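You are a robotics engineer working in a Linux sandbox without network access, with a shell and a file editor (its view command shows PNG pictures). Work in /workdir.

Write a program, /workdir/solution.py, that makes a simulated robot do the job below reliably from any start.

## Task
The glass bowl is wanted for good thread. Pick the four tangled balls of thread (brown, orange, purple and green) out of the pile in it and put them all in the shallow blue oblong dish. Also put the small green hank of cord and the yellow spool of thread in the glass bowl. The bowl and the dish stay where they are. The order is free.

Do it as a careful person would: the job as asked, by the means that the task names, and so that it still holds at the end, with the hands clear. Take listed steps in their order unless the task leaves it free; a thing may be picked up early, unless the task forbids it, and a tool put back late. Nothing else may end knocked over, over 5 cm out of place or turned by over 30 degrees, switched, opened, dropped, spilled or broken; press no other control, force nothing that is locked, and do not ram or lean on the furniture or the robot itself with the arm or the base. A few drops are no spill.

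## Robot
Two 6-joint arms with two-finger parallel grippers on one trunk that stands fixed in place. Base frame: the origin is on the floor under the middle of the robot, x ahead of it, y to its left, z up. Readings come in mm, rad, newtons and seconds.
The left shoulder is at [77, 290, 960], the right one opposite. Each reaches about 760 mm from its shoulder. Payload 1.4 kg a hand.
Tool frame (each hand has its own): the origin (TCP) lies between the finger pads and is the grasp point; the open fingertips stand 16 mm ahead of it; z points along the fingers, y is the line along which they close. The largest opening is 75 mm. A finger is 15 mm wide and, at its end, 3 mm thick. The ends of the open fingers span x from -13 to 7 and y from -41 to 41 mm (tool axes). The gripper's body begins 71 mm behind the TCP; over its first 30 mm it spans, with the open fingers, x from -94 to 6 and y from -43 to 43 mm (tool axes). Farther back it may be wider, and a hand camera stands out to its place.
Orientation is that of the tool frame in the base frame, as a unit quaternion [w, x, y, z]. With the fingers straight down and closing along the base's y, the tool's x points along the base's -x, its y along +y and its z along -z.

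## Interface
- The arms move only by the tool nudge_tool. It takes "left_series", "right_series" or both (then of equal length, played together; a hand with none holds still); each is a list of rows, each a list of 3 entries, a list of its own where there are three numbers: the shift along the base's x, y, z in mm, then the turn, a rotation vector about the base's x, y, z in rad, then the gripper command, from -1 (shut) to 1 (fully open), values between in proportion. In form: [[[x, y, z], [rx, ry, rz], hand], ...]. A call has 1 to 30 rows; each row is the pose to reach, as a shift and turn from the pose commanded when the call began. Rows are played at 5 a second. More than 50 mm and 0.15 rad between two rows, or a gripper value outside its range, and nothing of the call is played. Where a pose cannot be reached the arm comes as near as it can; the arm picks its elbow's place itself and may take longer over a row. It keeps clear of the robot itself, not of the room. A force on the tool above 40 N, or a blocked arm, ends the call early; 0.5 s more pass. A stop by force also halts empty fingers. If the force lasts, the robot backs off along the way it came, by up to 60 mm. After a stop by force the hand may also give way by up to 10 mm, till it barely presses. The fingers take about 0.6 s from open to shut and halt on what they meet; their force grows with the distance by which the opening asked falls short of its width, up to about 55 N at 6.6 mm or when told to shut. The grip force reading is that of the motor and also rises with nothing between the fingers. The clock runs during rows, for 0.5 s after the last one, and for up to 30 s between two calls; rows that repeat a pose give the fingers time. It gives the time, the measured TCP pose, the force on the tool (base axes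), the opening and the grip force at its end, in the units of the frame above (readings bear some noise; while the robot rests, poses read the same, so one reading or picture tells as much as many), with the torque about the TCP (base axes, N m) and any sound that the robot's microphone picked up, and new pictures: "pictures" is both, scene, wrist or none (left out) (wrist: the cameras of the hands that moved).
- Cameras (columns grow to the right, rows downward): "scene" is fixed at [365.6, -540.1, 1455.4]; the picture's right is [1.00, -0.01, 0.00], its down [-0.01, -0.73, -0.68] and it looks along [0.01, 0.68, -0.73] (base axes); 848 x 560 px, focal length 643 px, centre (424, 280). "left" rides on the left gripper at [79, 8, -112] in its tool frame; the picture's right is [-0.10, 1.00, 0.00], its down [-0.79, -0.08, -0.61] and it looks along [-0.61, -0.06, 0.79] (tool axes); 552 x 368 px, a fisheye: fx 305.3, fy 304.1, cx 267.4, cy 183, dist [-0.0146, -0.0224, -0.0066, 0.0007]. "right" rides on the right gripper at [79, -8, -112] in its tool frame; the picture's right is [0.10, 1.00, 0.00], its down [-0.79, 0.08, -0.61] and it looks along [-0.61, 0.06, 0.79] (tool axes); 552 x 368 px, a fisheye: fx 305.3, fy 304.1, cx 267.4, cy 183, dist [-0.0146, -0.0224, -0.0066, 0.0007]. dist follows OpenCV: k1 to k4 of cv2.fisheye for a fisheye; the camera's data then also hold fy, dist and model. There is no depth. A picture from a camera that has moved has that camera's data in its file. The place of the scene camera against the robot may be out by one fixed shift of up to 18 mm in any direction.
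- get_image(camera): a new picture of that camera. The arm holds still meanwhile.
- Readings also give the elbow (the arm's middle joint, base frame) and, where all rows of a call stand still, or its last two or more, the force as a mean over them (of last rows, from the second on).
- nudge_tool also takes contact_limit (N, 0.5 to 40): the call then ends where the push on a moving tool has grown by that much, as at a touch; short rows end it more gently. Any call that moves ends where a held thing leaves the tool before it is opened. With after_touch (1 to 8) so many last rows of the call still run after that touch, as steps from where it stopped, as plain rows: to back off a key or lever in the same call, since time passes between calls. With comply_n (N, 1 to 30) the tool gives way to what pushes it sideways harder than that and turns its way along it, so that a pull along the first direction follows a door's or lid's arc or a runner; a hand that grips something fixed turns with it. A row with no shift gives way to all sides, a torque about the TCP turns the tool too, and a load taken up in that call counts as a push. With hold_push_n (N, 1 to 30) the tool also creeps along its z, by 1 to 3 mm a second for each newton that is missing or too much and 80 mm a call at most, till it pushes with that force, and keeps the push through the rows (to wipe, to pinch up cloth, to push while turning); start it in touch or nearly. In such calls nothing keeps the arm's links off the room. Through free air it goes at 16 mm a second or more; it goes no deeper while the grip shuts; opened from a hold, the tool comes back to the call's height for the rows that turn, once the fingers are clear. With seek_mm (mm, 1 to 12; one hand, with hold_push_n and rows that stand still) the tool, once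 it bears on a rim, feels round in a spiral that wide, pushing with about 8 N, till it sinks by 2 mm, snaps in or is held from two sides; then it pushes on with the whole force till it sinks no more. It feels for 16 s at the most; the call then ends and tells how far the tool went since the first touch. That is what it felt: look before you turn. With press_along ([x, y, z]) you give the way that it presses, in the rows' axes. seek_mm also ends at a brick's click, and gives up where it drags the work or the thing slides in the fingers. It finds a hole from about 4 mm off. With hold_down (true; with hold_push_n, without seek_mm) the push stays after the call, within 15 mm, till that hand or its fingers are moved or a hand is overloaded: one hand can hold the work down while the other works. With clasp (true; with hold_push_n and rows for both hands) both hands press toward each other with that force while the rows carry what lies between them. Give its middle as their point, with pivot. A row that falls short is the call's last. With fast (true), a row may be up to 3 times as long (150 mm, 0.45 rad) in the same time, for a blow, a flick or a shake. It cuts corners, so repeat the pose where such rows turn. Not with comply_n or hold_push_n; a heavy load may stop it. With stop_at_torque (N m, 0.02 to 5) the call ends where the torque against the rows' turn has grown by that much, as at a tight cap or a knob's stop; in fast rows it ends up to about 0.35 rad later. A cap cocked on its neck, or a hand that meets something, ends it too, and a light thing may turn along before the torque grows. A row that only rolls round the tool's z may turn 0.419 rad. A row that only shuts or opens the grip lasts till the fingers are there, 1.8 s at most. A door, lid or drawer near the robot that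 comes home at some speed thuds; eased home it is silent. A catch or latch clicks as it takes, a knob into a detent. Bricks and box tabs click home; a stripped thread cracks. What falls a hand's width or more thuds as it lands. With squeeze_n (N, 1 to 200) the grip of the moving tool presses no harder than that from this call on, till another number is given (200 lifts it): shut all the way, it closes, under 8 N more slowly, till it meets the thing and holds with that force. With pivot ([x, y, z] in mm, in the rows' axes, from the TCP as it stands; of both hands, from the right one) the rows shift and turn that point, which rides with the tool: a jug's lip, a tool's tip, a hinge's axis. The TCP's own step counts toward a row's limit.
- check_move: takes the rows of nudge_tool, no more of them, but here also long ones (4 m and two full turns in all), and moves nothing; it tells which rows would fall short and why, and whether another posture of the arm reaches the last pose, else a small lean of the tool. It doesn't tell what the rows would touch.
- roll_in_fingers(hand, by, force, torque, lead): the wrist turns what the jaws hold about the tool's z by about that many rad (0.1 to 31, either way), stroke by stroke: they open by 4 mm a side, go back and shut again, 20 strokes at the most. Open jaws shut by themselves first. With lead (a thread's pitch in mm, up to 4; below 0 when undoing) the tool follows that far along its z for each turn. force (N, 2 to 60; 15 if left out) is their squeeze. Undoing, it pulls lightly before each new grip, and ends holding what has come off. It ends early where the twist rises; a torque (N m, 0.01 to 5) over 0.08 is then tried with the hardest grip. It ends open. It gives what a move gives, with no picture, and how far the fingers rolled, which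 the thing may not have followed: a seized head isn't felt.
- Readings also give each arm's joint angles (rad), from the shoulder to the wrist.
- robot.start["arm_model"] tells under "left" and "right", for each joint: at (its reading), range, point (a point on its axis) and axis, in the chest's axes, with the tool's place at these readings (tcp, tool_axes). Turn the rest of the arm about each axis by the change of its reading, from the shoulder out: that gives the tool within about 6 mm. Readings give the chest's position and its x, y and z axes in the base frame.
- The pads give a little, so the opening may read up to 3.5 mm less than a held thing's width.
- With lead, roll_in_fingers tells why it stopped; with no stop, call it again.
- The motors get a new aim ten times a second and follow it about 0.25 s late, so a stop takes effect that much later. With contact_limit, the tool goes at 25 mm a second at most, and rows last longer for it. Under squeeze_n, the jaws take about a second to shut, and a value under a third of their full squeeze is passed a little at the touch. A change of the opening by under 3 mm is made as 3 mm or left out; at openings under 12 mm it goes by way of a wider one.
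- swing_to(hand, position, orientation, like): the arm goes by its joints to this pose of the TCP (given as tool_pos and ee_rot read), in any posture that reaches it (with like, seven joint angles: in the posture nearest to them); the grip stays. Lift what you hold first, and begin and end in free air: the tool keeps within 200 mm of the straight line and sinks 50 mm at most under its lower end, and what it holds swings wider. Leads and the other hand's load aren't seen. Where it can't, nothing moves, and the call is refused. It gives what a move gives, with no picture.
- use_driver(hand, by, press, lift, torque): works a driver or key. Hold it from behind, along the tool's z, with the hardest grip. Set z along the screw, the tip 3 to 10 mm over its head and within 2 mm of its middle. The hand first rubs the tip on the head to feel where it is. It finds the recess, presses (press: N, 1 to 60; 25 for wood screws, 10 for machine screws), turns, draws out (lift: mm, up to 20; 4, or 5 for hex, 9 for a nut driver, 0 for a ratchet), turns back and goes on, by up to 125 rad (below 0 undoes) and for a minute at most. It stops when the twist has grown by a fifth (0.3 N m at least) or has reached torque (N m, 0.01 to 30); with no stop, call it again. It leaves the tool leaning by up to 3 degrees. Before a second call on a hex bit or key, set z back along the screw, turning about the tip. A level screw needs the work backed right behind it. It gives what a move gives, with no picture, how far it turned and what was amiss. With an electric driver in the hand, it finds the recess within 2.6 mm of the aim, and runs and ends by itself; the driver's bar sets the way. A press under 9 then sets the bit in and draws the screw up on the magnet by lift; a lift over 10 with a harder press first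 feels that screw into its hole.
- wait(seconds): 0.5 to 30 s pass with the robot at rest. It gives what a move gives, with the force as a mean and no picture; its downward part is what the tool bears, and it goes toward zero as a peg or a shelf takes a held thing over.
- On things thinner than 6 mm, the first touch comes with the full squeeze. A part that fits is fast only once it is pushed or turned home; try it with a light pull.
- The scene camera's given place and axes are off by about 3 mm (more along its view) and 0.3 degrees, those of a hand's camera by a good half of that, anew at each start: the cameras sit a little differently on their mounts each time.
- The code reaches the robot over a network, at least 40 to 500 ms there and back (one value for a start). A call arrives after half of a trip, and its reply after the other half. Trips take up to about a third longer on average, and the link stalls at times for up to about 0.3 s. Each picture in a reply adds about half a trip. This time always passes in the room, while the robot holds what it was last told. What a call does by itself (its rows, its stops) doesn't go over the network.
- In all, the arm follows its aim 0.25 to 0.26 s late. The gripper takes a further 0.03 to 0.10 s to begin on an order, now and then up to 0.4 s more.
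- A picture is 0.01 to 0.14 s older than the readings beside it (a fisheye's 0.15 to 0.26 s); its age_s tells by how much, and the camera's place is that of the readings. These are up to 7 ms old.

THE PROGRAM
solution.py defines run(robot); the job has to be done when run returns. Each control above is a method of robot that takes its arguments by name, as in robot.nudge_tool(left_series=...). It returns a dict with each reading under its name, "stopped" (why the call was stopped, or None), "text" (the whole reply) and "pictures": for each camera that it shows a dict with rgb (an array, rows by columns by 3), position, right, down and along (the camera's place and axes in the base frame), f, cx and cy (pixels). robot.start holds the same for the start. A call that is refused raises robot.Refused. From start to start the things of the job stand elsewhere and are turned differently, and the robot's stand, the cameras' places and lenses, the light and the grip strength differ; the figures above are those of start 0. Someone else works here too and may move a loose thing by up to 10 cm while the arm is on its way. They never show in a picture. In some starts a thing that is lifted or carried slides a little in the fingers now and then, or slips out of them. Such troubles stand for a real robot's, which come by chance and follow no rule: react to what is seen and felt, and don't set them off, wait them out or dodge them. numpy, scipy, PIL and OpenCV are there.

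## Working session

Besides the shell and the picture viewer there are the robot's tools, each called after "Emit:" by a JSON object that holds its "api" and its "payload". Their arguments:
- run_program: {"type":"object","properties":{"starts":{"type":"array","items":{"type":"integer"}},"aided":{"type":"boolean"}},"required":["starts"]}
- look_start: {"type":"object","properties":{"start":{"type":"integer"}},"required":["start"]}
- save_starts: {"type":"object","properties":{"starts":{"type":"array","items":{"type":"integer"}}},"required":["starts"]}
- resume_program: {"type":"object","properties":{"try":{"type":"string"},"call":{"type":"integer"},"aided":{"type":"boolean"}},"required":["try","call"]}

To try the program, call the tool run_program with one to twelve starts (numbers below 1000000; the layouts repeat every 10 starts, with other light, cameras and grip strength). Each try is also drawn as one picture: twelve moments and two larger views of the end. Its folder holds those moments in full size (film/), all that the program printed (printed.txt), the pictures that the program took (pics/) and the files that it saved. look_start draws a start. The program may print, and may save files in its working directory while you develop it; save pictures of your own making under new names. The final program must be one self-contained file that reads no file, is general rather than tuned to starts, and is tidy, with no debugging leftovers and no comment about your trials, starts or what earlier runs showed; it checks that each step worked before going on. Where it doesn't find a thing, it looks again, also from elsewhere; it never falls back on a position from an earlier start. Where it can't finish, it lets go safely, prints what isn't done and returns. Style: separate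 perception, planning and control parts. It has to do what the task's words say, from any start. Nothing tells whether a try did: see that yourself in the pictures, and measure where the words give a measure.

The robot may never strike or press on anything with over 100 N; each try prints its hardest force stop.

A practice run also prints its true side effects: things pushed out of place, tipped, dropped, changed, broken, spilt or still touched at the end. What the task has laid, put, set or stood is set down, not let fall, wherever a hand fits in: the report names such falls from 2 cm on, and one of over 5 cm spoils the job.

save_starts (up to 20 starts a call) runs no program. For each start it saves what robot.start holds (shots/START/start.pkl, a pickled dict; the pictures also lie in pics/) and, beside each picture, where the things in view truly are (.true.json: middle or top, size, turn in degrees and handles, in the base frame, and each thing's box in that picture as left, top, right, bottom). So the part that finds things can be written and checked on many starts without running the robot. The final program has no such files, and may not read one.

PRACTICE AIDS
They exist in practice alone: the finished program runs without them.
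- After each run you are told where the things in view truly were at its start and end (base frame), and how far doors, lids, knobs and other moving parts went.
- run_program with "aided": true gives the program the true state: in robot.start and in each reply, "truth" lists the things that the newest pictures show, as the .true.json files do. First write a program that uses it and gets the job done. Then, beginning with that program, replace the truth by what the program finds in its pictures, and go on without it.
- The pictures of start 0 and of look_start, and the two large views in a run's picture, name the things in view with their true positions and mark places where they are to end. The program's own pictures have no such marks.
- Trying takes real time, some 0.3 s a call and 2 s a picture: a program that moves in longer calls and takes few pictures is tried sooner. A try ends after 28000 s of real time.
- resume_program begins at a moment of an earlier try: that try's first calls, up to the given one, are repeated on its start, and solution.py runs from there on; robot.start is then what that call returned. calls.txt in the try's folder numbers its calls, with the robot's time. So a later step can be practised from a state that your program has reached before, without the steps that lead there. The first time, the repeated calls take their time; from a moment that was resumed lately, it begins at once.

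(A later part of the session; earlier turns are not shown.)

```bash
cd /workdir; cat src/c_things.py
```

```text
# ----------------------------------------------------------------------------------------------------------------------
# Perception: the things
# ----------------------------------------------------------------------------------------------------------------------

BALL_COLOURS = ("brown", "orange", "purple", "green")
LOOSE_COLOURS = BALL_COLOURS + ("teal", "yellow")


def rings(radii, heights, count=24):
    angles = np.linspace(0, 2 * np.pi, count, endpoint=False)
    return np.array([[r * np.cos(a), r * np.sin(a), z] for r, z in zip(radii, heights) for a in angles])


def spheroid(radius, half_length):
    latitudes = np.linspace(-np.pi / 2, np.pi / 2, 11)
    return rings(radius * np.cos(latitudes), half_length * np.sin(latitudes), 16)


def lying(yaw):
    """Axes whose z is level and has this heading."""
    return turn_about("z", yaw) @ turn_about("y", np.pi / 2)


def freedoms(shifts, turns, shift_axes, turn_axes):
    """The ways in which a pose may be off, as rows (shift, rotation vector), from the doubts along and about axes."""
    rows = linalg.block_diag((shift_axes * shifts).T, (turn_axes * turns).T)
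    return rows[rows.any(1)]


class Evidence:
    """What a view says for (1) and against (-1) a colour, pixel by pixel; 0 where something else may be in front."""

    def __init__(self, view, colour, gap_px):
        disc = cv2.getStructuringElement(cv2.MORPH_ELLIPSE, (2 * gap_px + 1,) * 2)
        own = cv2.morphologyEx(colour_map(view, colour) * view.free, cv2.MORPH_CLOSE, disc)
        loose = np.max([colour_map(view, other) for other in LOOSE_COLOURS + (colour,)], 0)
        against = (1 - np.maximum(own, cv2.morphologyEx(loose, cv2.MORPH_CLOSE, disc))) * view.free
        self.view = view
        self.image = np.dstack([own - against, own + against])
        self.sums = np.cumsum(self.image, 1) - self.image / 2

    @classmethod
    def of(cls, view, colour, gap, distance):
        """The evidence after gaps of so many mm in the colour of a thing at this distance are closed."""
        key = (colour, int(np.clip(round(gap / 2 * view.focal[0] / distance), 0, 16)))
        if key not in view.colours:
            view.colours[key] = cls(view, *key)
        return view.colours[key]

    def within(self, points):
        """Over the convex outline of these points: the evidence's sum, the pixels that tell, and all pixels."""
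        hull = cv2.convexHull(self.view.project(points).astype(np.float32))
        corners = hull[:, 0]
        edges = np.roll(corners, -1, 0) - corners
        top, bottom = np.clip([corners[:, 1].min(), corners[:, 1].max()], 0, len(self.sums) - 1)
        rows = top + (bottom - top) * (np.arange(48)[:, None] + 0.5) / 48
        crossings = corners[:, 0] + (rows - corners[:, 1]) * edges[:, 0] / np.where(edges[:, 1] == 0, 1, edges[:, 1])
        left = crossings[:, edges[:, 1] < 0].max(1, initial=0)
        right = crossings[:, edges[:, 1] > 0].min(1, initial=self.sums.shape[1] - 1)
        ends = np.float32([np.minimum(left, right), right]).clip(0)
        sums = cv2.remap(self.sums, ends, np.float32([rows[:, 0]] * 2), cv2.INTER_LINEAR).mean(1)
        return np.append((sums[1] - sums[0]) * (bottom - top), cv2.contourArea(hull))


class Solid:
    """Something of a known convex shape and colour. It is found by laying its outline over pictures."""
    LEAST_SUPPORT = 0.1
    gap = 5.0  # the widest gap in its colour

    def __init__(self, name, colour, surface, radius):
        self.name, self.colour, self.surface, self.radius = name, colour, surface, radius
        self.pose = None

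    def tally(self, view, pose, near):
        evidence = Evidence.of(view, self.colour, self.gap, length(near - view.pose.place))
        return evidence.within(pose.to_base(self.surface))

    def agreement(self, view, pose):
        """How well a view bears a pose out, from -1 to 1, and the share of the outline that it has a say on."""
        if view.pose.to_own(pose.place)[2] < 30:
            return 0.0, 0.0
        total, telling, area = self.tally(view, pose, pose.place)
        return total / max(telling, 1.0), telling / max(area, 1.0)

    def support(self, views, pose):
        """The agreement of all views together, which is less if they show little of the place."""
        agreement, shown = np.transpose([self.agreement(view, pose) for view in views])
        return agreement @ shown / (shown.sum() + 0.3)

    def fit(self, views, guess, ways):
        """The pose that the views bear out best, off a guess in the given ways."""
        views = [view for view in views if self.agreement(view, guess)[1] > 0.05]
        weights = [(0.5 if view.tool is None else 1.0) / self.tally(view, guess, guess.place)[2] for view in views]
        steps = 1 / np.maximum(length(ways / [5, 5, 5, 0.2, 0.2, 0.2]), 1)

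        def cost(values):
            pose = guess.corrected(values @ ways)
            found = sum(weight * self.tally(view, pose, guess.place)[0] for view, weight in zip(views, weights))
            return 0.035 * values @ values - found * self.radius / 17.5

        best = np.zeros(len(ways))
        for size in (1.0, -0.4):
            options = {"initial_simplex": np.vstack([best, best + size * np.diag(steps)]), "xatol": 0.02, "fatol": 1e-3}
            best = optimize.minimize(cost, best, method="Nelder-Mead", options=options).x
        return guess.corrected(best @ ways)

    def likely_places(self, views, heights, count, allowed=True):
        """Where on the desk, at any of these heights, the views agree on a patch of its colour and size."""
        plan = Plan.of_desk(3.0)
        images = [Evidence.of(view, self.colour, self.gap, view.pose.place[2] - heights[0] + 50).image for view in views]
        scores = []
        for height in heights:
            total = sum(view.sample(image, plan.points(height)) for view, image in zip(views, images))
            inner, outer = (cv2.GaussianBlur(total, (0, 0), share * self.radius / plan.step) for share in (0.5, 1.3))
            scores.append((inner - 0.5 * outer).sum(-1) / (inner[..., 1] + 0.5))
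        best, levels = np.max(scores, 0) * allowed, np.argmax(scores, 0)
        places = []
        for _ in range(count):
            cell = np.unravel_index(best.argmax(), best.shape)
            if best[cell] > 0.1:
                places.append(np.append(plan.xy[cell], heights[levels[cell]]))
                best[length(plan.xy - plan.xy[cell]) < 2 * self.radius] = 0
        return places

    def best_of(self, views, poses):
        """The pose with the most support, or None if none has enough."""
        supports = [self.support(views, pose) for pose in poses]
        return poses[np.argmax(supports)] if max(supports, default=-1) >= self.LEAST_SUPPORT else None

    def top(self, plan):
        """The height of its upper side over each cell of a plan; -inf beside it."""
        near = length(plan.xy - self.pose.place[:2]) < length(self.surface).max() + 1
        faces = ConvexHull(self.pose.to_base(self.surface)).equations
        upward = faces[:, 2] >= 0
        levels = -(plan.xy[near] @ faces[:, :2].T + faces[:, 3]) / (faces[:, 2] + np.where(upward, 1e-6, -1e-6))
        upper, lower = levels[:, upward].min(1), levels[:, ~upward].max(1)
        heights = np.full(plan.shape, -np.inf)
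        heights[near] = np.where(upper >= lower, upper, -np.inf)
        return heights


class Loose(Solid):
    """A thing to be moved. It is round about its own z."""
    turn_doubt = 0.0  # of that axis, at a rough guess
    fussiness = 0.0  # how much it matters that the fingers close square to that axis

    def __init__(self, name, colour, surface, radius):
        super().__init__(name, colour, surface, radius)
        self.tried = []  # the tool's axes at each try to grip it

    def attitudes(self):
        """Groups of ways in which it may rest."""
        return [[np.eye(3)]]

    def turn_doubts(self, axes):
        return [self.turn_doubt, self.turn_doubt, 0.0]

    def unrest(self, axes):
        """A cost of setting it down with these axes."""
        return np.zeros(axes.shape[:-2])

    def grip_point(self):
        return self.pose.place

    def depth(self, axes):
        """How far its lowest point lies under its middle."""
        return -(axes[..., 2, :] @ self.surface.T).min(-1)

    def search(self, views, desk_height, allowed):
        """Find it anywhere on the desk; its pose is None if the views do not show it."""
        places = self.likely_places(views, desk_height + np.arange(12.0, 65.0, 8.0), 3, allowed)
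        poses = []
        for place in places + ([] if self.pose is None else [self.pose.place]):
            for group in self.attitudes():
                guess = max((Pose(place, axes) for axes in group), key=lambda pose: self.support(views, pose))
                pose = self.fit(views, guess, freedoms([20, 20, 20], self.turn_doubts(guess.axes), np.eye(3), guess.axes))
                if -9 < pose.place[2] - self.depth(pose.axes) - desk_height < 60:
                    poses.append(pose)
        self.pose = self.best_of(views, [pose for pose in poses if self._witnesses(views, pose) >= 2])

    def _witnesses(self, views, pose):
        return sum(np.prod(self.agreement(view, pose)) > 0.15 for view in views)

    def follow(self, view):
        """Update its place from one more picture. Tells whether that shows it about where it was."""
        turns = 0.4 * np.array(self.turn_doubts(self.pose.axes))
        pose = self.fit([view], self.pose, freedoms([10, 10, 0], turns, np.eye(3), self.pose.axes))
        if self.support([view], pose) < self.LEAST_SUPPORT or length(pose.place - self.pose.place) > 14:
            return False
        self.pose = pose
        return True

    def in_fingers(self, view, hold):
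        """Its pose in the tool's frame, from a picture of that hand and a guess; None if it is not between the fingers."""
        tool = view.tool.corrected(view.error)
        turns = [0.0, 0.25, 0.0] if self.fussiness else [0.0] * 3
        pose = self.fit([view], tool.carry(hold), freedoms([6, 1, 5], turns, tool.axes, tool.axes))
        return tool.relate(pose) if self.support([view], pose) >= self.LEAST_SUPPORT else None


class Ball(Loose):
    def __init__(self, colour):
        super().__init__(f"{colour} ball", colour, spheroid(17.5, 17.5), 17.5)


class Hank(Loose):
    gap = 12.0
    turn_doubt = 0.35
    fussiness = 6.0

    def __init__(self):
        super().__init__("hank", "teal", spheroid(13.0, 24.0), 14.0)

    def attitudes(self):
        return [lying(np.radians(np.arange(0, 180, 20)))]

    def unrest(self, axes):
        return (axes[..., 2, 2] / 0.5) ** 2


class Spool(Loose):
    HALF_LENGTH = 27.5
    gap = 4.0
    turn_doubt = 0.25
    fussiness = 150.0

    def __init__(self):
        super().__init__("spool", "yellow", rings([13.7, 13.7], [-self.HALF_LENGTH, self.HALF_LENGTH]), 14.0)

    def attitudes(self):
        return [[np.eye(3)], lying(np.radians(np.arange(0, 180, 15)))]

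    def turn_doubts(self, axes):
        return [0.0] * 3 if abs(axes[2, 2]) > 0.99 else super().turn_doubts(axes)

    def unrest(self, axes):
        rise = np.minimum(axes[..., 2, 2] ** 2, 1)
        return np.minimum((1 - rise) / 0.07 ** 2, 10 + rise / 0.2 ** 2)

    def grip_point(self):
        return self.pose.place + 10 * self.pose.axes[2, 2] * self.pose.axes[:, 2]

    def tally(self, view, pose, near):
        """Its side is yellow, and the end that faces the camera is white."""
        distance = length(near - view.pose.place)
        yellow, white = Evidence.of(view, self.colour, self.gap, distance), Evidence.of(view, "white", 8.0, distance)
        thread = pose.to_base(self.surface * [0.92, 0.92, 0.96])
        facing = self.surface[:, 2] * pose.to_own(view.pose.place)[2] > self.HALF_LENGTH ** 2
        if not facing.any():
            return yellow.within(thread)
        return (yellow.within(thread) - yellow.within(thread[facing])
                + white.within(pose.to_base(self.surface[facing])) * [0.5, 0.5, 1.0])


class Slab(Solid):
    """A flat oblong thing. Its frame lies on the desk under its middle, with x along its length."""
    LEAST_SUPPORT = 0.35
    WAYS = freedoms([20, 20, 0], [0, 0, 0.2], np.eye(3), np.eye(3))

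    def __init__(self, name, colour, half_size, rounding, heights):
        self.half_size, self.height = np.array(half_size), heights[-1]
        straight = np.append(self.half_size - rounding, 0)
        corners = rings([rounding] * len(heights), heights, 16) + 1e-6
        sides = grid(spread(1, 0.25), [-1, 1], heights)
        surface = [corners + np.sign(corners) * straight, sides * [straight[0], half_size[1], 1],
                   sides[:, [1, 0, 2]] * [half_size[0], straight[1], 1]]
        super().__init__(name, colour, np.vstack(surface), half_size[1])

    def inside_by(self, points):
        """How far points lie inside its outline, seen from above."""
        return (self.half_size - np.abs((points[..., :2] - self.pose.place[:2]) @ self.pose.axes[:2, :2])).min(-1)

    def search(self, views, desk_height):
        guesses = [Pose(place - self.height * UP, turn_about("z", yaw))
                   for place in self.likely_places(views, [desk_height + self.height], 2) for yaw in np.radians([0, 45, 90, 135])]
        self.pose = self.best_of(views, [self.fit(views, guess, self.WAYS) for guess in guesses])


class LaptopLid(Slab):
    gap = 12.0

    def __init__(self):
        super().__init__("laptop", "gaudy", (169.0, 119.0), 2.0, (28.5,))

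    def top(self, plan):
        return np.where(self.inside_by(plan.xy) > -4, self.pose.place[2] + self.height, -np.inf)


class Dish(Slab):
    FLOOR, WALL = 3.0, 6.0

    def __init__(self):
        super().__init__("dish", "blue", (100.0, 50.0), 12.0, (0.0, 15.0))

    def follow(self, views):
        pose = self.fit(views, self.pose, 0.2 * self.WAYS)
        if self.support(views, pose) < self.LEAST_SUPPORT or length(pose.place - self.pose.place) > 14:
            return False
        self.pose = pose
        return True

    def top(self, plan):
        inside = self.inside_by(plan.xy)
        return self.pose.place[2] + np.select([inside > self.WALL, inside > -1], [self.FLOOR, self.height], -np.inf)

    def holds(self, thing):
        return self.inside_by(thing.pose.place) > 12 and thing.pose.place[2] - self.pose.place[2] < 40

    def spots(self):
        """Places on its floor for a thing, each with a cost: the middle of each quarter leaves room for four."""
        own = grid(spread(65, 13), spread(20, 10), [self.FLOOR])
        return self.pose.to_base(own), (length(np.abs(own[:, :2]) - [39, 20]) / 8) ** 2


class Bowl:
    """The glass bowl. It shows only as a haze, which ends at its rim. Its frame lies on the desk under its middle."""
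    name = "bowl"
    RIM, HEIGHT, FLOOR, FLOOR_RADIUS = 74.0, 52.0, 7.0, 39.0
    LEAST_SUPPORT = 0.2

    def __init__(self):
        self.pose = None

    def _rim_response(self, view, plan, desk_height):
        """For each place of a plan, how well the haze steps up into a circle about it, and the share of that in view."""
        points = plan.points(desk_height + self.HEIGHT)
        free = np.float32(ndimage.minimum_filter(view.sample(view.free, points), 5) * (view.coarseness(points) < 2.5))
        roots = np.sqrt(white_balanced(view.rgb))
        haze = view.sample(roots.min(-1) - 0.6 * roots.max(-1), points)
        slope = ndimage.gaussian_filter(haze, 1.0, order=(1, 0)) + 1j * ndimage.gaussian_filter(haze, 1.0, order=(0, 1))
        gentle = free * 0.6 * np.abs(slope) / (0.3 ** 2 + np.abs(slope) ** 2)
        offsets = Plan.around((0, 0), 80, plan.step).xy
        ring = np.exp(-0.5 * ((length(offsets) - self.RIM) / 1.5) ** 2)
        inward = np.arctan2(-offsets[..., 1], -offsets[..., 0])

        def round_ring(image, weights):
            return cv2.filter2D(np.float32(image), -1, weights * ring / ring.sum(), borderType=cv2.BORDER_CONSTANT)

        response = sum(round_ring(gentle * wave(order * np.angle(slope)), wave(order * inward))
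                       for order in (1, 2, 3, 4) for wave in (np.cos, np.sin))
        return response / 4, round_ring(free, 1.0)

    def _best(self, views, desk_height, allowed):
        plan = Plan.of_desk(2.0)
        response, shown = np.sum([self._rim_response(view, plan, desk_height) for view in views], 0)
        support = response / (shown + 0.2 + 0.1 * len(views)) * allowed(plan.xy)
        cell = np.unravel_index(support.argmax(), support.shape)
        if support[cell] < self.LEAST_SUPPORT:
            return None
        weights = np.maximum(support - 0.7 * support[cell], 0) * (length(plan.xy - plan.xy[cell]) < 5)
        return Pose(np.append(plan.places(ndimage.center_of_mass(weights)), desk_height), np.eye(3))

    def search(self, views, desk_height):
        self.pose = self._best(views, desk_height, lambda places: True)

    def follow(self, views):
        pose = self._best(views, self.pose.place[2], lambda places: self.inside_by(places) > self.RIM - 14)
        self.pose = pose or self.pose
        return pose is not None

    def inside_by(self, points):
        return self.RIM - length(points[..., :2] - self.pose.place[:2])

    def top(self, plan):
        radius = self.RIM - self.inside_by(plan.xy)
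        profile = np.interp(radius, [self.FLOOR_RADIUS, self.RIM - 2], [self.FLOOR, self.HEIGHT])
        return np.where(radius < self.RIM + 2, self.pose.place[2] + profile, -np.inf)

    def holds(self, thing):
        return self.inside_by(thing.pose.place) > 18 and thing.pose.place[2] - self.pose.place[2] < self.HEIGHT + 15

    def spots(self):
        """Places on its floor for a thing, each with a cost: half way out leaves room for a second thing."""
        own = np.vstack([rings([12, 18, 23], [self.FLOOR] * 3, 16), [0, 0, self.FLOOR]])
        return self.pose.to_base(own), ((length(own[:, :2]) - 19) / 7) ** 2


class World:
    """What is known of the desk and of the things on it."""
    CORD_HEIGHT, MOUSE_HEIGHT = 7.0, 35.0

    def __init__(self):
        self.map = None
        self.bowl, self.dish, self.laptop = Bowl(), Dish(), LaptopLid()
        self.balls = [Ball(colour) for colour in BALL_COLOURS]
        self.hank, self.spool = Hank(), Spool()
        self.loose = self.balls + [self.hank, self.spool]
        self.plan = Plan.of_desk(1.5)
        self.clutter = np.zeros(self.plan.shape)

    def home_of(self, thing):
        return self.dish if thing in self.balls else self.bowl

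    def is_home(self, thing):
        home = self.home_of(thing)
        return thing.pose is not None and home.pose is not None and home.holds(thing)

    @staticmethod
    def lies_on(upper, lower):
        offset = upper.pose.place - lower.pose.place
        return length(offset[:2]) < 31 and offset[2] > 16

    def locate_all(self, views):
        """Find everything anew in these views, which show the desk as it is now."""
        for fixture in (self.laptop, self.dish, self.bowl):
            fixture.search(views, self.map.height)
        off_lid = True if self.laptop.pose is None else self.laptop.inside_by(Plan.of_desk(3.0).xy) < 0
        for thing in self.loose:
            thing.search(views, self.map.height, off_lid)
        black = self._black(views)
        wide = cv2.morphologyEx(np.uint8(black), cv2.MORPH_OPEN, cv2.getStructuringElement(cv2.MORPH_ELLIPSE, (21, 21)))
        self.clutter = np.maximum(self.CORD_HEIGHT * black, self.MOUSE_HEIGHT * wide)

    def find_again(self, container, views):
        """Look for a container all over the desk; what lay in it is taken to have gone along."""
        before, content = container.pose, [thing for thing in self.loose if thing.pose is not None and container.holds(thing)]
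        container.search(views, self.map.height)
        container.pose = container.pose or before
        for thing in content:
            thing.pose = thing.pose.shifted(container.pose.place - before.place)

    def look_closer(self, thing, view):
        """Update a thing and what lies about it from a close picture. Raises a Setback if the thing is not there."""
        if not thing.follow(view):
            raise Setback(f"the {thing.name} is not where it was")
        for other in self.loose:
            if other is not thing and other.pose is not None and length(other.pose.place - thing.pose.place) < 70:
                if other.agreement(view, other.pose)[1] > 0.8:
                    other.follow(view)
        near = length(self.plan.xy - thing.pose.place[:2]) < 60
        self.clutter = np.maximum(self.clutter, self.CORD_HEIGHT * (self._black([view]) & near))

    def _black(self, views):
        """Where the desk is black in most views: if thin, that is a cord; if wide, it may be a mouse."""
        points = self.plan.points(self.map.height + 3)
        black = sum(view.sample(colour_map(view, "black") * view.free, points) for view in views)
        black = black / (sum(view.sample(view.free, points) for view in views) + 0.4) > 0.35
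        for container in (self.bowl, self.dish):
            if container.pose is not None:
                black &= container.inside_by(self.plan.xy) < 0
        return black

    def heights(self, without=None):
        """The height of the top of everything over each cell of the plan."""
        things = [self.laptop, self.dish, self.bowl] + self.loose
        tops = [thing.top(self.plan) for thing in things if thing is not without and thing.pose is not None]
        return np.max(tops + [self.map.height + self.clutter], 0)
```

```bash
cd /workdir; cat src/d_plan.py src/e_control.py
```

```text
# ----------------------------------------------------------------------------------------------------------------------
# Planning
# ----------------------------------------------------------------------------------------------------------------------

YAWS = np.radians(np.arange(0, 360, 10))
LEANS = np.radians(spread(45, 7.5))  # about the line along which the fingers close
SLOPES = np.radians(spread(18, 6))  # of that line
HAND_ATTITUDES = (turn_about("z", YAWS)[:, None, None] @ turn_about("x", SLOPES)[:, None] @ turn_about("y", LEANS)
                  @ Kinematics.POINTING_DOWN).reshape(len(YAWS), -1, 3, 3)
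BULK = np.vstack([BODY_CORNERS, CAMERA_IN_TOOL + grid([-10, 20], [-22, 22], [-22, 6])])
FINGER_LEVELS = (np.array([16.0, 11.0]), np.array([5.0, -1, -8, -15, -22, -29, -36, -44, -53]))  # tips, the rest
PAD_MIDDLE = -3.0  # along the tool's x
FREE_AIR = 120.0  # with its tool this high over the desk, an empty hand clears everything on it
GIVE = 3.0  # a soft arm that comes down this much too far does no harm


class Terrain:
    """A height map. The hands come straight down on it and leave straight up, so only their lowest poses need checks."""
    MARGINS = np.array([0.0, 1.5, 3.0, 4.5, 6.0, 9.0, 13.5])

    def __init__(self, plan, heights):
        self.plan = plan
        discs = [np.uint8(length(Plan.around((0, 0), margin, plan.step).xy) <= margin + 0.1) for margin in self.MARGINS]
        self.widened = np.dstack([cv2.dilate(np.float32(np.maximum(heights, 0)), disc) for disc in discs])

    def _under(self, points):
        cells = np.clip(np.rint(self.plan.cells(points)).astype(int), 0, np.array(self.plan.shape) - 1)
        return self.widened[cells[..., 0], cells[..., 1]]

    def clearance(self, points):
        """The least distance of each set of points from the terrain, up to the widest margin; below 0 inside it."""
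        above = np.float32(points[..., 2:]) - self._under(points)
        beside = np.hypot(np.float32(self.MARGINS[1:] - 0.75), np.maximum(above[..., 1:], 0)).min(-1)
        return np.minimum(np.minimum(beside, above[..., 0]), self.MARGINS[-1]).min(-1)

    def lift(self, points):
        """How far points must be raised to pass over the terrain, give or take the widest margin."""
        return (self._under(points)[..., -1] - points[..., 2]).max()


def crowding(clearance):
    """A cost that is slight from about 8 mm of clearance on, and high at a touch."""
    return 10 * np.exp(-np.maximum(clearance, 0) / 3) - np.minimum(clearance, 0)


def hand_points(opening):
    return np.vstack([finger_points(opening, np.concatenate(FINGER_LEVELS), 3).reshape(-1, 3), BULK])


def hand_crowding(terrain, tools, openings):
    """The crowding of the hand at each of the tool poses, with its fingers at each of the openings in turn."""
    tips, rest = (np.vstack([finger_points(opening, levels, 3).reshape(-1, 3) for opening in openings])
                  for levels in FINGER_LEVELS)
    tools = tools.shifted(GIVE * UP)
    return sum(crowding(terrain.clearance(tools.to_base(points))) for points in (tips, rest, BULK))


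def posture_cost(arm, tools):
    """A cost that is least for a hand that points down and is well within reach."""
    leeway = arm.leeway(tools)
    tilt, slope = np.arccos(np.clip(-tools.axes[..., 2, 2], -1, 1)), np.arcsin(tools.axes[..., 2, 1])
    return np.where(leeway > 4, 10 * np.exp(-np.maximum(leeway, 0) / 10), np.inf) + (tilt / 0.5) ** 2 + (slope / 0.25) ** 2


def attitude_costs(arm, place):
    return posture_cost(arm, Pose(np.broadcast_to(place, HAND_ATTITUDES.shape[:2] + (3,)), HAND_ATTITUDES))


def turning_cost(arm, axes):
    return 0.5 * length(turn_vector(axes @ arm.pose.axes.T))


def shortlist(costs, per_yaw):
    """The cheapest attitudes of each yaw, as an index into HAND_ATTITUDES."""
    yaws, others = np.repeat(np.arange(len(costs)), per_yaw), np.argsort(costs, 1)[:, :per_yaw].ravel()
    good = costs[yaws, others] < costs.min() + 12
    return yaws[good], others[good]


@dataclass
class Step:
    """A pose in which an arm grips a thing or lets it go, with the opening for going there or away."""
    cost: float
    arm: "Arm"
    thing: Loose
    tool: Pose
    opening: float


def cheapest(steps):
    return min((step for step in steps if step is not None and np.isfinite(step.cost)), key=lambda step: step.cost, default=None)


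def plan_grip(world, arm, thing, stay=False):
    """The best grip on a thing from which the same arm can also set it down; with stay, near the hand's attitude."""
    home = world.home_of(thing)
    at_home = attitude_costs(arm, home.pose.place + (home.FLOOR + thing.depth(thing.pose.axes)) * UP)
    point = thing.grip_point()
    costs = (attitude_costs(arm, point) + (at_home.min(0) if thing.fussiness else at_home.min())
             + thing.fussiness * (HAND_ATTITUDES[..., 1] @ thing.pose.axes[:, 2]) ** 2
             + stay * turning_cost(arm, HAND_ATTITUDES))
    for axes in thing.tried:
        costs += 4 * np.exp(-(length(turn_vector(HAND_ATTITUDES @ axes.T)) / 0.4) ** 2)
    chosen = shortlist(costs, 5)
    if len(chosen[0]) == 0:
        return None
    which, depth, aside = grid(np.arange(len(chosen[0])), [-3, 1, 4, 7, 10], [-3, 0, 3]).T
    axes, costs = HAND_ATTITUDES[chosen][which.astype(int)], costs[chosen][which.astype(int)]
    in_tool = np.column_stack([np.full(len(axes), PAD_MIDDLE), aside, depth])
    tools = Pose(point - np.einsum("nij,nj->ni", axes, in_tool), axes)
    costs = costs + (depth / 4) ** 2 + (aside / 5) ** 2
    widths = 5 * np.round(np.ptp(axes[..., 1] @ thing.pose.axes @ thing.surface.T, axis=1) / 5)
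    others, itself = Terrain(world.plan, world.heights(without=thing)), Terrain(world.plan, thing.top(world.plan))
    steps = []
    for width in np.unique(widths):
        some = tools[widths == width]
        for opening in np.unique(np.minimum(width + np.array([12, 20, 30]), WIDEST_OPENING)):
            total = (costs[widths == width] + hand_crowding(others, some, [opening, (opening + width) / 2 - 3, width - 6])
                     + 0.6 * crowding(itself.clearance(some.to_base(hand_points(opening)))))
            steps.append(Step(total.min(), arm, thing, some[total.argmin()], opening))
    return cheapest(steps)


def plan_release(world, arm, thing, hold, opening, spots, spot_costs):
    """The best pose in which to set a thing down on one of some spots; hold is its pose in the tool's frame."""
    middle = spots.mean(0) + thing.radius * UP
    costs = attitude_costs(arm, middle) + thing.unrest(HAND_ATTITUDES @ hold.axes) + turning_cost(arm, HAND_ATTITUDES)
    chosen = shortlist(costs, 3)
    if len(chosen[0]) == 0:
        return None
    which, spot = grid(np.arange(len(chosen[0])), np.arange(len(spots))).astype(int).T
    axes = HAND_ATTITUDES[chosen][which]
    own_axes = axes @ hold.axes
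    resting = Pose(spots[spot] + (thing.depth(own_axes) + 1.0)[:, None] * UP, own_axes)
    tools = Pose(resting.place - axes @ hold.place, axes)
    terrain = Terrain(world.plan, world.heights(without=thing))
    outline = resting.shifted(6 * UP).to_base(thing.surface[::3] if len(thing.surface) > 60 else thing.surface)
    total = (posture_cost(arm, tools) + thing.unrest(own_axes) + turning_cost(arm, axes) + spot_costs[spot]
             + hand_crowding(terrain, tools, [opening]) + 2 * crowding(terrain.clearance(outline)))
    return cheapest([Step(total.min(), arm, thing, tools[total.argmin()], opening)])


def carrying_height(world, arm, thing, hold, start, goal):
    """The height of the tool at which the hand and what it holds clear everything between two poses."""
    way = arm.kinematics.pose(arm.way(arm.as_read(start), arm.as_read(goal), 8.0))
    way = way.corrected(arm.error.at(arm.reading))
    way.place[:, 2] = 0
    points = np.vstack([hand_points(arm.opening), hold.to_base(thing.surface)])
    return Terrain(world.plan, world.heights(without=thing)).lift(way.to_base(points)) + 18


def viewing_pose(arm, place, distance, roll):
    """A tool pose from which the hand's camera sees a place at this distance, a little over the fingertips."""
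    kinematics = arm.kinematics
    axes = kinematics.tool_axes(kinematics.heading_to(place), np.radians(np.arange(0, 50, 2.5)), 0.0, roll)
    tools = Pose(place - axes @ (CAMERA_IN_TOOL + distance * np.array([-np.sin(0.36), 0, np.cos(0.36)])), axes)
    tools.place[:, 2] = np.maximum(tools.place[:, 2], place[2] + FREE_AIR)
    return tools[np.argmax(np.minimum(arm.leeway(tools), 20))]


def backed_off(tool, desk_height):
    """The pose in free air from which the hand points at the place where it is in the given pose."""
    return tool.shifted(tool.axes[:, 2] * (desk_height + FREE_AIR - tool.place[2]) / tool.axes[2, 2])


# ----------------------------------------------------------------------------------------------------------------------
# Control
# ----------------------------------------------------------------------------------------------------------------------

class Setback(Exception):
    """A step did not work; the job looks again and decides what to do next."""


class Link:
    """The robot, with its newest readings."""

    def __init__(self, robot):
        self.robot = robot
        self.readings = dict(robot.start)

    def call(self, control, **arguments):
        try:
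            reply = getattr(self.robot, control)(**arguments)
        except self.robot.Refused as refusal:
            raise Setback(f"{control} was refused: {refusal}") from refusal
        self.readings.update(reply)
        return reply

    def picture(self, camera):
        return self.call("get_image", camera=camera)["pictures"][camera]


class Arm:
    """One arm. Its moves take poses as they truly are; it turns them into readings and makes up for its friction."""
    FRICTION_LAG = np.radians([0.2, 0.65, 0.25, 0.12, 0.12, 0.12])  # a joint comes to rest this far behind its command
    MOST_ROWS = 30

    def __init__(self, link, side):
        self.link, self.side = link, side
        self.kinematics = Kinematics(link.robot.start, side)
        self.error = HandError(self.kinematics)
        self.lead = np.zeros(6)  # of the commanded angles over the read ones
        self.grip_command = 1.0

    @property
    def reading(self):
        w, x, y, z = self.link.readings[f"{self.side}_ee_rot"]
        return Pose(np.array(self.link.readings[f"{self.side}_tool_pos"], float),
                    Rotation.from_quat([x, y, z, w]).as_matrix())

    @property
    def pose(self):
        return self.reading.corrected(self.error.at(self.reading))

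    @property
    def opening(self):
        return self.link.readings[f"{self.side}_opening"]

    @property
    def limbs(self):
        """The true places of the shoulder, the elbow and the wrist."""
        return np.array([[*self.kinematics.base, self.kinematics.shoulder[1]], self.link.readings[f"{self.side}_elbow"],
                         self.pose.to_base(self.kinematics.wrist_in_tool)])

    def as_read(self, poses):
        """What the readings would be at true poses; for a stack of them, with the error of a typical one."""
        typical = poses
        if poses.place.ndim > 1:
            middle = poses.place.reshape(-1, 3).mean(0)
            typical = Pose(middle, self.kinematics.tool_axes(self.kinematics.heading_to(middle), 0.45, 0.0, 0.0))
        error = self.error.at(typical.corrected(-self.error.at(typical)))
        return Pose(poses.place - error[:3], turn(-error[3:]) @ poses.axes)

    def leeway(self, poses):
        return self.kinematics.leeway(self.as_read(poses))

    def way(self, start, goal, stride):
        """Angles, row by row, between two read poses: on a straight line if the arm can, else at the line's height."""
        kinematics = self.kinematics
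        first, last = kinematics.solve(start)[0], kinematics.solve(goal)[0]
        count = int(np.ceil(max(length(goal.place - start.place) / stride, np.abs(last - first)[3:].sum() / 0.11, 1)))
        shares = np.linspace(0, 1, count + 1)[1:, None]
        swept = kinematics.pose(first + shares * (last - first))
        line = Pose(start.place + shares * (goal.place - start.place), swept.axes)
        if kinematics.leeway(line).min() < min(8.0, kinematics.leeway(start), kinematics.leeway(goal)) - 1:
            line.place[:, :2] = swept.place[:, :2]
        return kinematics.solve(line)[0]

    def move(self, *goals, stride=25.0, opening=None):
        """Go through true poses and come to rest at the last. Raises a Setback if the arm is stopped on the way."""
        if opening is not None:
            self.grip_command = 2 * opening / WIDEST_OPENING - 1
        poses = [self.reading] + [self.as_read(goal) for goal in goals]
        path = np.vstack([self.way(start, goal, stride) for start, goal in zip(poses, poses[1:])])
        before_last = path[-2] if len(path) > 1 else self.kinematics.solve(self.reading)[0]
        path = np.vstack([path[:-1], 0.3 * before_last + 0.7 * path[-1], path[-1], path[-1], path[-1]])
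        while len(path):
            path = path[self._play(path):]

    def rise_to(self, height):
        if self.pose.place[2] < height - 8:
            self.move(self.pose.at_height(height), stride=15.0)

    def come_down_to(self, goal):
        """From a little over a pose, get in line with it and sink to it."""
        for _ in range(2):
            if length((self.pose.place - goal.place)[:2]) > 2.5:
                self.move(goal.at_height(max(self.pose.place[2] - 5, goal.place[2] + 10)), stride=8.0)
        self.move(goal, stride=7.0)
        if self.pose.place[2] - goal.place[2] > 2.5:
            self.move(goal, stride=7.0)
        if length(self.pose.place - goal.place) > 9:
            raise Setback(f"the {self.side} hand did not get to its place")

    def _play(self, path):
        """Play as many rows of the path as one call takes, and tell how many those were."""
        before = self.kinematics.solve(self.reading)[0]
        origin = last = self.kinematics.pose(before + self.lead)
        commanded, lead, rows, played = before + self.lead, self.lead, [], 0
        for angles in path:
            lead = np.clip(lead + 6 * (angles - before), -self.FRICTION_LAG, self.FRICTION_LAG)
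            aim = self.kinematics.pose(angles + lead)
            rotation = turn_vector(aim.axes @ last.axes.T)
            parts = int(max(length(aim.place - last.place) / 45, length(rotation) / 0.145)) + 1
            if len(rows) + parts > self.MOST_ROWS and rows:
                break
            for share in np.arange(1, parts + 1) / parts:
                shift = last.place + share * (aim.place - last.place) - origin.place
                rows.append([shift.tolist(), turn_vector(turn(share * rotation) @ last.axes @ origin.axes.T).tolist(),
                             self.grip_command])
            commanded, before, last, played = angles + lead, angles, aim, played + 1
        reply = self.link.call("nudge_tool", **{f"{self.side}_series": rows})
        if reply["stopped"]:
            self.lead = np.zeros(6)
            raise Setback(f"the {self.side} arm was stopped: {reply['stopped']}")
        self.lead = np.clip(commanded - self.kinematics.solve(self.reading)[0], -self.FRICTION_LAG, self.FRICTION_LAG)
        return played

    def set_fingers(self, opening, squeeze=None, rows=3):
        self.grip_command = 2 * opening / WIDEST_OPENING - 1
        limit = {} if squeeze is None else {"squeeze_n": squeeze}
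        still = [[0.0, 0.0, 0.0], [0.0, 0.0, 0.0], self.grip_command]
        self.link.call("nudge_tool", **{f"{self.side}_series": [still] * rows}, **limit)
```

```bash
cd /workdir; cat src/f_job.py; sed -n 135,155p src/b_view.py; cat dev/trace.py; cat dev/lib.py
```

```text
# ----------------------------------------------------------------------------------------------------------------------
# The job
# ----------------------------------------------------------------------------------------------------------------------

# For each arm, the looks that cover its half of the desk: x and y of the place, distance, and the hand's roll.
SURVEY = {"right": ((490, -150, 290, 0.0), (510, -10, 270, -1.2), (510, -100, 260, 0.9)),
          "left": ((490, 190, 290, 0.0), (530, 150, 270, 1.05), (510, 100, 260, -1.05))}
SQUEEZE = 18.0
SHUT_ON_NOTHING = 7.0  # an opening under this holds none of the things
MOST_TRIES, MOST_SURVEYS_IN_A_ROW, MOST_ROUNDS = 6, 4, 70


@dataclass
class Load:
    """A thing in a hand: the grip that took it, and its pose in the tool's frame."""
    grip: Step
    hold: Pose
    setbacks: int = 0


class Job:
    def __init__(self, robot):
        self.link = Link(robot)
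        self.arms = {side: Arm(self.link, side) for side in SIDES}
        self.world = World()
        self.arms_out = set(self.arms.values())
        self.load = None
        self.surveys = 0
        self.surveys_in_a_row = 0  # since a hand last went for something
        self.unsure = True  # of where things are

    @property
    def desk_height(self):
        return USUAL_DESK_HEIGHT if self.world.map is None else self.world.map.height

    # Moving and looking

    def park(self, arm):
        if arm in self.arms_out:
            arm.rise_to(self.desk_height + FREE_AIR)
            place = np.array([230.0, np.copysign(310.0, arm.kinematics.base[1]), 1000.0])
            arm.move(Pose(place, arm.kinematics.tool_axes(0.0, 0.05, 0.0, 0.0)), stride=35.0, opening=WIDEST_OPENING)
            self.arms_out.remove(arm)

    def park_all(self, but=None):
        for arm in self.arms.values():
            if arm is not but:
                self.park(arm)

    def travel(self, arm, goal, opening=WIDEST_OPENING):
        """Take an empty hand through free air to a pose there, with the other arm out of the way."""
        self.park_all(but=arm)
        self.arms_out.add(arm)
        arm.rise_to(self.desk_height + FREE_AIR)
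        arm.move(goal, stride=30.0, opening=opening)

    def hand_view(self, arm):
        view = View(self.link.picture(arm.side), arm.reading)
        view.block_gripper(arm.reading, arm.opening, 4)
        view.correct(arm.error.at(arm.reading))
        return view

    def register(self, arm, view):
        """Find a hand's picture in the map of the desk, and learn from that where the hand truly is."""
        if self.world.map.register(view, pose_spread(6, 1.5) if len(arm.error.angles) else pose_spread(12, 3.5)):
            arm.error.learn(view.tool, view.error)

    def look(self, arm):
        view = self.hand_view(arm)
        self.register(arm, view)
        return view

    def scene_view(self):
        view = View(self.link.picture("scene"))
        if self.world.map is not None:
            view.correct(self.world.map.scene.error)
        for arm in self.arms.values():
            shoulder, elbow, wrist = arm.limbs
            for ends in ((shoulder, elbow), (elbow, wrist), (wrist, arm.pose.to_base(CAMERA_IN_TOOL))):
                view.block_link(*ends, 45.0)
            view.block_gripper(arm.pose, arm.opening, 4)
        return view

    def survey(self):
        """Look the desk over with all cameras, each time from somewhere else, and find everything anew."""
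        self.park_all()
        scene = self.scene_view()
        vary = np.sin(np.array([2.1, 1.3, 0.8, 2.9]) * self.surveys) * [40, 50, 20, 0.3]
        self.surveys += 1
        self.surveys_in_a_row += 1
        looks = []
        for side, arm in self.arms.items():
            for x, y, distance, roll in SURVEY[side] + vary:
                self.travel(arm, viewing_pose(arm, np.array([x, y, self.desk_height]), distance, roll))
                looks.append((arm, self.hand_view(arm) if self.world.map is None else self.look(arm)))
        views = self.build_map(scene, looks) if self.world.map is None else [view for _, view in looks]
        self.world.locate_all([scene] + views)
        self.unsure = False

    def build_map(self, scene, looks):
        """Map the print on the desk from the first pictures; give those of the hands that found their place in it."""
        desk, placed = DeskMap(scene, USUAL_DESK_HEIGHT), []
        for _ in range(2):
            new = [(arm, view) for arm, view in looks
                   if (arm, view) not in placed and desk.register(view, pose_spread(12, 3.5))]
            placed += new
            if new:
                desk.extend([view for _, view in placed])
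        if len({arm for arm, _ in placed}) < len(self.arms):
            raise Setback("the print on the desk was not recognised")
        self.world.map = desk
        for arm, view in placed:
            arm.error.learn(view.tool, view.error)
        return [view for _, view in placed]

    # Deciding

    def next_grip(self):
        """The grip to make next: on the balls, top down, before anything else goes into the bowl; None if there is none."""
        world = self.world
        if None in (world.bowl.pose, world.dish.pose, world.laptop.pose):
            return None
        waiting = [thing for thing in world.loose
                   if thing.pose is not None and not world.is_home(thing) and len(thing.tried) < MOST_TRIES]
        on_top = [thing for thing in waiting if not any(world.lies_on(other, thing) for other in waiting)]
        ball_missing = any(ball.pose is None for ball in world.balls) and self.surveys_in_a_row < 2
        for group in (world.balls,) if ball_missing else (world.balls, [world.hank], [world.spool]):
            grips = [plan_grip(world, arm, thing) for thing in group if thing in on_top for arm in self.arms.values()]
            grips = [replace(grip, cost=grip.cost - 2 * (grip.arm in self.arms_out)) for grip in grips if grip]
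            if cheapest(grips):
                return cheapest(grips)
        return None

    # Picking up and setting down

    def pick_up(self, grip):
        world, arm, thing = self.world, grip.arm, grip.thing
        self.surveys_in_a_row = 0
        self.travel(arm, backed_off(grip.tool, self.desk_height), grip.opening)
        world.look_closer(thing, self.look(arm))
        grip = plan_grip(world, arm, thing, stay=True) or grip
        thing.tried.append(grip.tool.axes)
        arm.move(grip.tool.at_height(arm.pose.place[2] - 10), grip.tool.shifted(25 * UP), stride=15.0, opening=grip.opening)

        aimed_at = thing.pose.place
        if not thing.follow(self.look(arm)) or length(thing.pose.place - aimed_at) > 9:
            raise Setback(f"the {thing.name} is not under the fingers")
        grip.tool = grip.tool.shifted(thing.pose.place - aimed_at)
        arm.come_down_to(grip.tool)
        arm.set_fingers(0.0, SQUEEZE, rows=8)
        hold = arm.pose.relate(thing.pose)
        hold.place[1] = 0.0
        if arm.opening > SHUT_ON_NOTHING:
            arm.move(arm.pose.shifted(14 * UP), stride=7.0)
            hold = thing.in_fingers(self.look(arm), hold)
            if hold is not None and arm.opening > SHUT_ON_NOTHING:
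                self.load = Load(grip, hold)
                return
            arm.move(grip.tool.shifted(2 * UP), stride=7.0)
        arm.set_fingers(grip.opening)
        raise Setback(f"the fingers did not get the {thing.name}")

    def set_down(self):
        world, load = self.world, self.load
        arm, thing = load.grip.arm, load.grip.thing
        home = world.home_of(thing)
        release = self.carry_over(home)
        for _ in range(3):
            views = [self.look(arm), self.scene_view()]
            load.hold = thing.in_fingers(views[0], load.hold) or load.hold
            if home.follow(views):
                break
            world.find_again(home, views)
            release = self.carry_over(home)
        else:
            raise Setback(f"the {home.name} is not where it was")
        release = self.plan_release(*home.spots())
        arm.move(release.tool.at_height(max(arm.pose.place[2], release.tool.place[2] + 16)),
                 release.tool.shifted(16 * UP), stride=12.0)
        self.let_go(release)
        arm.rise_to(self.desk_height + FREE_AIR - 30)
        arm.move(backed_off(release.tool, self.desk_height))
        if not (thing.follow(self.look(arm)) and world.is_home(thing)):
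            raise Setback(f"the {thing.name} is not where it was set down")

    def plan_release(self, spots, costs):
        grip = self.load.grip
        release = plan_release(self.world, grip.arm, grip.thing, self.load.hold,
                               min(grip.arm.opening + 14, WIDEST_OPENING), spots, costs)
        if release is None:
            raise Setback(f"there is no way to set the {grip.thing.name} down")
        return release

    def carry(self, release):
        arm = release.arm
        height = carrying_height(self.world, arm, release.thing, self.load.hold, arm.pose, release.tool)
        height = max(height, release.tool.place[2] + 25)
        arm.rise_to(height)
        arm.move(release.tool.at_height(height), stride=18.0)
        if arm.opening < SHUT_ON_NOTHING:
            raise Setback(f"the {release.thing.name} has slipped out")

    def carry_over(self, home):
        release = self.plan_release(*home.spots())
        self.carry(release)
        return release

    def let_go(self, release):
        release.arm.come_down_to(release.tool)
        release.thing.pose = release.arm.pose.carry(self.load.hold)
        release.arm.set_fingers(release.opening, rows=4)
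        self.load = None

    def put_back(self):
        """Set what the hand holds down where it was picked up, or failing that straight under the hand."""
        grip = self.load.grip
        try:
            self.carry(grip)
            grip.arm.move(grip.tool.shifted(16 * UP), stride=12.0)
            self.let_go(grip)
        except Setback as setback:
            print(f"Could not put the {grip.thing.name} back: {setback}")
            grip.arm.set_fingers(grip.opening)
            self.load = None
        self.unsure = True

    # The whole

    def recover(self, setback):
        print(f"Setback: {setback}")
        if self.load is not None and self.load.grip.arm.opening < SHUT_ON_NOTHING:
            self.load = None
        if self.load is None:
            self.unsure = True
        else:
            self.load.setbacks += 1

    def undone(self):
        return [thing for thing in self.world.loose if not self.world.is_home(thing)]

    def advance(self):
        """Take the next step. Tells whether there may be more to do."""
        if self.load is not None:
            self.set_down() if self.load.setbacks < 3 else self.put_back()
            return True
        grip = None if self.unsure else self.next_grip()
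        if grip is not None:
            self.pick_up(grip)
        elif self.surveys_in_a_row == 0 or (self.undone() or self.unsure) and self.surveys_in_a_row < MOST_SURVEYS_IN_A_ROW:
            self.survey()
        else:
            return False
        return True

    def run(self):
        for _ in range(MOST_ROUNDS):
            try:
                if not self.advance():
                    break
            except Setback as setback:
                self.recover(setback)
        if self.load is not None:
            self.put_back()
        try:
            self.park_all()
        except Setback as setback:
            print(f"Not done: the hands are not parked, {setback}")
        for thing in self.undone():
            print(f"Not done: the {thing.name} " + ("was not found" if thing.pose is None
                                                    else f"is not in the {self.world.home_of(thing).name}"))
        if not self.undone():
            print("Done: the four balls are in the dish; the hank and the spool are in the bowl.")


def run(robot):
    Job(robot).run()
    patches = view.sample(view.grey, points).reshape(len(centres), len(offsets), len(offsets))
    return ndimage.gaussian_filter(patches, (0, 0.8, 0.8))


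def match_patches(view, points, sources, half, search, step, least_likeness=0.65):
    """Find in a view the level patches that other views show at these points: (which points, their pixels)."""
    templates = np.zeros((len(points), 2 * half + 1, 2 * half + 1), np.float32)
    for source in set(sources):
        own = sources == source
        templates[own] = level_patches(source, points[own], half, step)
    found, shifts = [], []
    for index, window in enumerate(level_patches(view, points, half + search, step)):
        likeness = cv2.matchTemplate(window, templates[index], cv2.TM_CCOEFF_NORMED)
        i, j = np.unravel_index(np.argmax(likeness), likeness.shape)
        if likeness[i, j] >= least_likeness and 0 < i < 2 * search and 0 < j < 2 * search:
            lines = np.array([likeness[i - 1:i + 2, j], likeness[i, j - 1:j + 2]])
            fraction = 0.5 * (lines[:, 0] - lines[:, 2]) / np.minimum(lines @ [1, -2, 1], -1e-6)
            found.append(index)
            shifts.append([*(step * (np.array([i, j]) - search + fraction)), 0.0])
    found = np.array(found, int)
    return found, view.project(points[found] + np.reshape(shifts, (-1, 3)))


# ---- development tracing (not part of the final program) ----
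import pickle as _pickle, time as _time, traceback as _tb
np.set_printoptions(precision=1, suppress=True, linewidth=200)
_LOG = open("trace.txt", "w")
_J = {}
def _say(*a):
    j = _J.get("job"); t = j.link.readings["t"] if j else 0
    print("%6.1f #%d" % (t, _J.get("n", 0)), *a, file=_LOG, flush=True)
def _wrap(cls, name, after=None, before=None):
    f = getattr(cls, name)
    def g(*a, **k):
        b = before(*a, **k) if before else None
        r = f(*a, **k)
        if after: after(r, b, *a, **k)
        return r
    setattr(cls, name, g)
def _truth(thing):
    j = _J["job"]; T = _J.get("truth")
    if not T or thing.pose is None: return ""
    n = {"hank": "cord hank", "spool": "thread spool", "dish": "washing tablet dish", "bowl": "glass bowl", "laptop": "laptop"}.get(thing.name, "thread tangle")
    c = [np.array(t["centre"]) for t in T if t["name"] == n]
    if not c: return ""
    off = _J.get("off", 0); e = min((thing.pose.place - off - x for x in c), key=length)
    return "err%s" % e
def _called(r, b, link, control, **k):
    _J["n"] = _J.get("n", 0) + 1
    if r.get("truth"): _J["truth"] = r["truth"]
    if r.get("stopped"): _say("STOPPED", r["stopped"])
    if r.get("sound") or "thud" in r.get("text", ""): _say("SOUND", r.get("sound"), [l for l in r["text"].splitlines() if "thud" in l])
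_wrap(Link, "call", _called)
_wrap(Job, "__init__", lambda r, b, j, robot: _J.update(job=j))
def _located(r, b, w, views):
    T = _J.get("truth")
    if T and w.bowl.pose is not None and "off" not in _J:
        c = [t["centre"] for t in T if t["name"] == "glass bowl"]
        if c: _J["off"] = np.append(w.bowl.pose.place[:2] - c[0][:2], w.map.height - 742)
    _say("survey: desk %.1f marks %d views %d cpu %.1f" % (w.map.height, len(w.map.points), len(views), _time.process_time() - b), "off", _J.get("off"))
    for t in [w.bowl, w.dish, w.laptop] + w.loose:
        _say("   ", t.name, None if t.pose is None else (t.pose.place, t.pose.axes[:, 2] if t in (w.hank, w.spool) else "", "%.2f" % t.support(views, t.pose) if t is not w.bowl else "", _truth(t)))
_wrap(World, "locate_all", _located, lambda *a: _time.process_time())
def _step(s):
    if s is None: return "none"
    a, _ = s.arm.kinematics.solve(s.arm.as_read(s.tool))
    return "%s %s cost %.1f op %.0f at %s tilt %.0f slope %.0f roll %.0f lee %.0f" % (s.thing.name, s.arm.side, s.cost, s.opening, s.tool.place, np.degrees(np.arccos(-s.tool.axes[2, 2])), np.degrees(np.arcsin(s.tool.axes[2, 1])), np.degrees(a[5]), s.arm.leeway(s.tool))
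_pg, _pr = plan_grip, plan_release
def plan_grip(w, arm, thing, stay=False):
    s = _pg(w, arm, thing, stay)
    if stay: _say("GRIP", _step(s), "in tool", None if s is None else s.tool.to_own(thing.pose.place))
    return s
def plan_release(*a):
    s = _pr(*a); _say("release", _step(s)); return s
_wrap(Loose, "follow", lambda r, b, t, v: _say("  follow", t.name, r, t.pose.place - b, "%.2f/%.2f" % t.agreement(v, t.pose), _truth(t)), lambda t, v: t.pose.place)
for _c in (Dish, Bowl):
    _wrap(_c, "follow", lambda r, b, t, v: _say("  follow", t.name, r, t.pose.place - b, _truth(t)), lambda t, v: t.pose.place)
_wrap(Loose, "in_fingers", lambda r, b, t, v, h: _say("  hold", t.name, h.place, "->", r and (r.place, "turn", np.degrees(turn_vector(r.axes @ h.axes.T)), "%.2f/%.2f" % t.agreement(v, v.tool.corrected(v.error).carry(r)))))
def _reg(r, b, m, v, d):
    if _J["job"].world.map is not None: _say("  register", r, v.error[:3] - b[:3], np.degrees(v.error[3:] - b[3:]))
_wrap(DeskMap, "register", _reg, lambda m, v, d: v.error.copy())
def _moved(r, b, a, *g, **k):
    e = a.pose.place - g[-1].place
    if k.get("stride", 25) < 16 or length(e) > 8: _say("  move", a.side, "z%.0f" % (g[-1].place[2] - _J["job"].desk_height), "miss", e, "turn %.1f" % np.degrees(length(turn_vector(a.pose.axes @ g[-1].axes.T))), "F", np.array(a.link.readings[a.side + "_force"]), "op", a.opening)
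_wrap(Arm, "move", _moved)
_wrap(Arm, "set_fingers", lambda r, b, a, o, *x, **k: _say("  fingers", o, "->", a.opening, "force", a.link.readings[a.side + "_gripper_force"], "shift", a.pose.place - b), lambda a, *x, **k: a.pose.place)
_wrap(Job, "recover", None, lambda j, s: _say("SETBACK", s))
import pickle,sys,time,glob,os; sys.path.insert(0,'/workdir/dev')
for f in sorted(glob.glob('/workdir/src/*.py')): exec(compile(open(f).read(),f,'exec'))
from kin import quat_R
np.set_printoptions(precision=1,suppress=True,linewidth=200)
RUNS=sorted(glob.glob('/workdir/runs/00[45]_start*'))
def truth_of(log):
    T={}
    for n,kw,r in log[::-1]:
        for t in r.get('truth',[]):
            if t['name']=='thread tangle':
                T.setdefault('balls',{})[tuple(t['centre'])]=1
            else: T[t['name']]=t
    B=np.array(list(T['balls'])); b=np.array(T['glass bowl']['centre'])
    for c,o in(('brown',(1,4,30)),('orange',(0,-24,0)),('purple',(21,12,0)),('green',(-21,12,0))): T[c]={'centre':B[length(B-b-o).argmin()]}
    return T
def load_survey(run):
    log=pickle.load(open(run+'/log.pkl','rb')); views=[]; rd=dict(log[0][2])
    for n,kw,r in log[1:]:
        rd.update(r)
        if n!='get_image': continue
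        s=kw['camera']
        if s=='scene': v=View(r['pictures'][s])
        else:
            P=Pose(np.array(rd[s+'_tool_pos']),quat_R(rd[s+'_ee_rot'])); v=View(r['pictures'][s],P); v.block_gripper(P,rd[s+'_opening'],4)
        v.side=s; views.append(v)
    M=DeskMap(views[0],740.); ok=[M.register(v,pose_spread(12,3.5)) for v in views[1:]]
    M.extend([v for v,o in zip(views[1:],ok) if o])
    late=[v for v,o in zip(views[1:],ok) if not o]
    ok=[o or M.register(v,pose_spread(12,3.5)) for v,o in zip(views[1:],ok)]
    if late: M.extend([v for v,o in zip(views[1:],ok) if o])
    return M,views,truth_of(log),ok
import json,re
def run_views(run):
    """{call number: View} of a run's pictures (tool pose rebuilt from the camera's)"""
    calls=[l.split() for l in open(run+'/calls.txt')]; imgs=[int(c[0]) for c in calls if c[3]=='get_image']
    files=sorted((f for f in glob.glob(run+'/pics/*.png') if not f.split('/')[-1].startswith('000')),key=lambda f:int(re.findall(r'(\d+)_\w+\.png',f)[0]))
    def load(f,opening=75):
        j=json.load(open(f[:-3]+'json')); j['rgb']=cv2.imread(f)[...,::-1]; side=f.split('_')[-1][:-4]
        if side=='scene': v=View(j)
        else:
            s=1 if side=='left' else -1
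            A=Rotation.from_matrix(np.transpose([[-.1*s,1,0],[-.79,-.08*s,-.61],[-.61,-.06*s,.79]])).as_matrix()
            g=View(j).given; R=g.axes@A.T; P=Pose(g.place-R@[79,8*s,-112],R); v=View(j,P); v.block_gripper(P,opening,4)
        v.side=side; return v
    return {c:(lambda opening=75,f=f:load(f,opening)) for c,f in zip(imgs,files)}
def run_map(L):
    V=[L[c]() for c in sorted(L)[:7]]; M=DeskMap(V[0],740.); placed=[]
    for _ in range(2):
        placed+=[v for v in V[1:] if v not in placed and M.register(v,pose_spread(12,3.5))]; M.extend(placed)
    return M,V
def run_look(L,M,V,c,opening=75,like=None):
    v=L[c](opening); v.correct(like.error if like else np.mean([u.error for u in V if u.side==v.side],0)); v.ok=M.register(v,pose_spread(6,1.5)); return v
```

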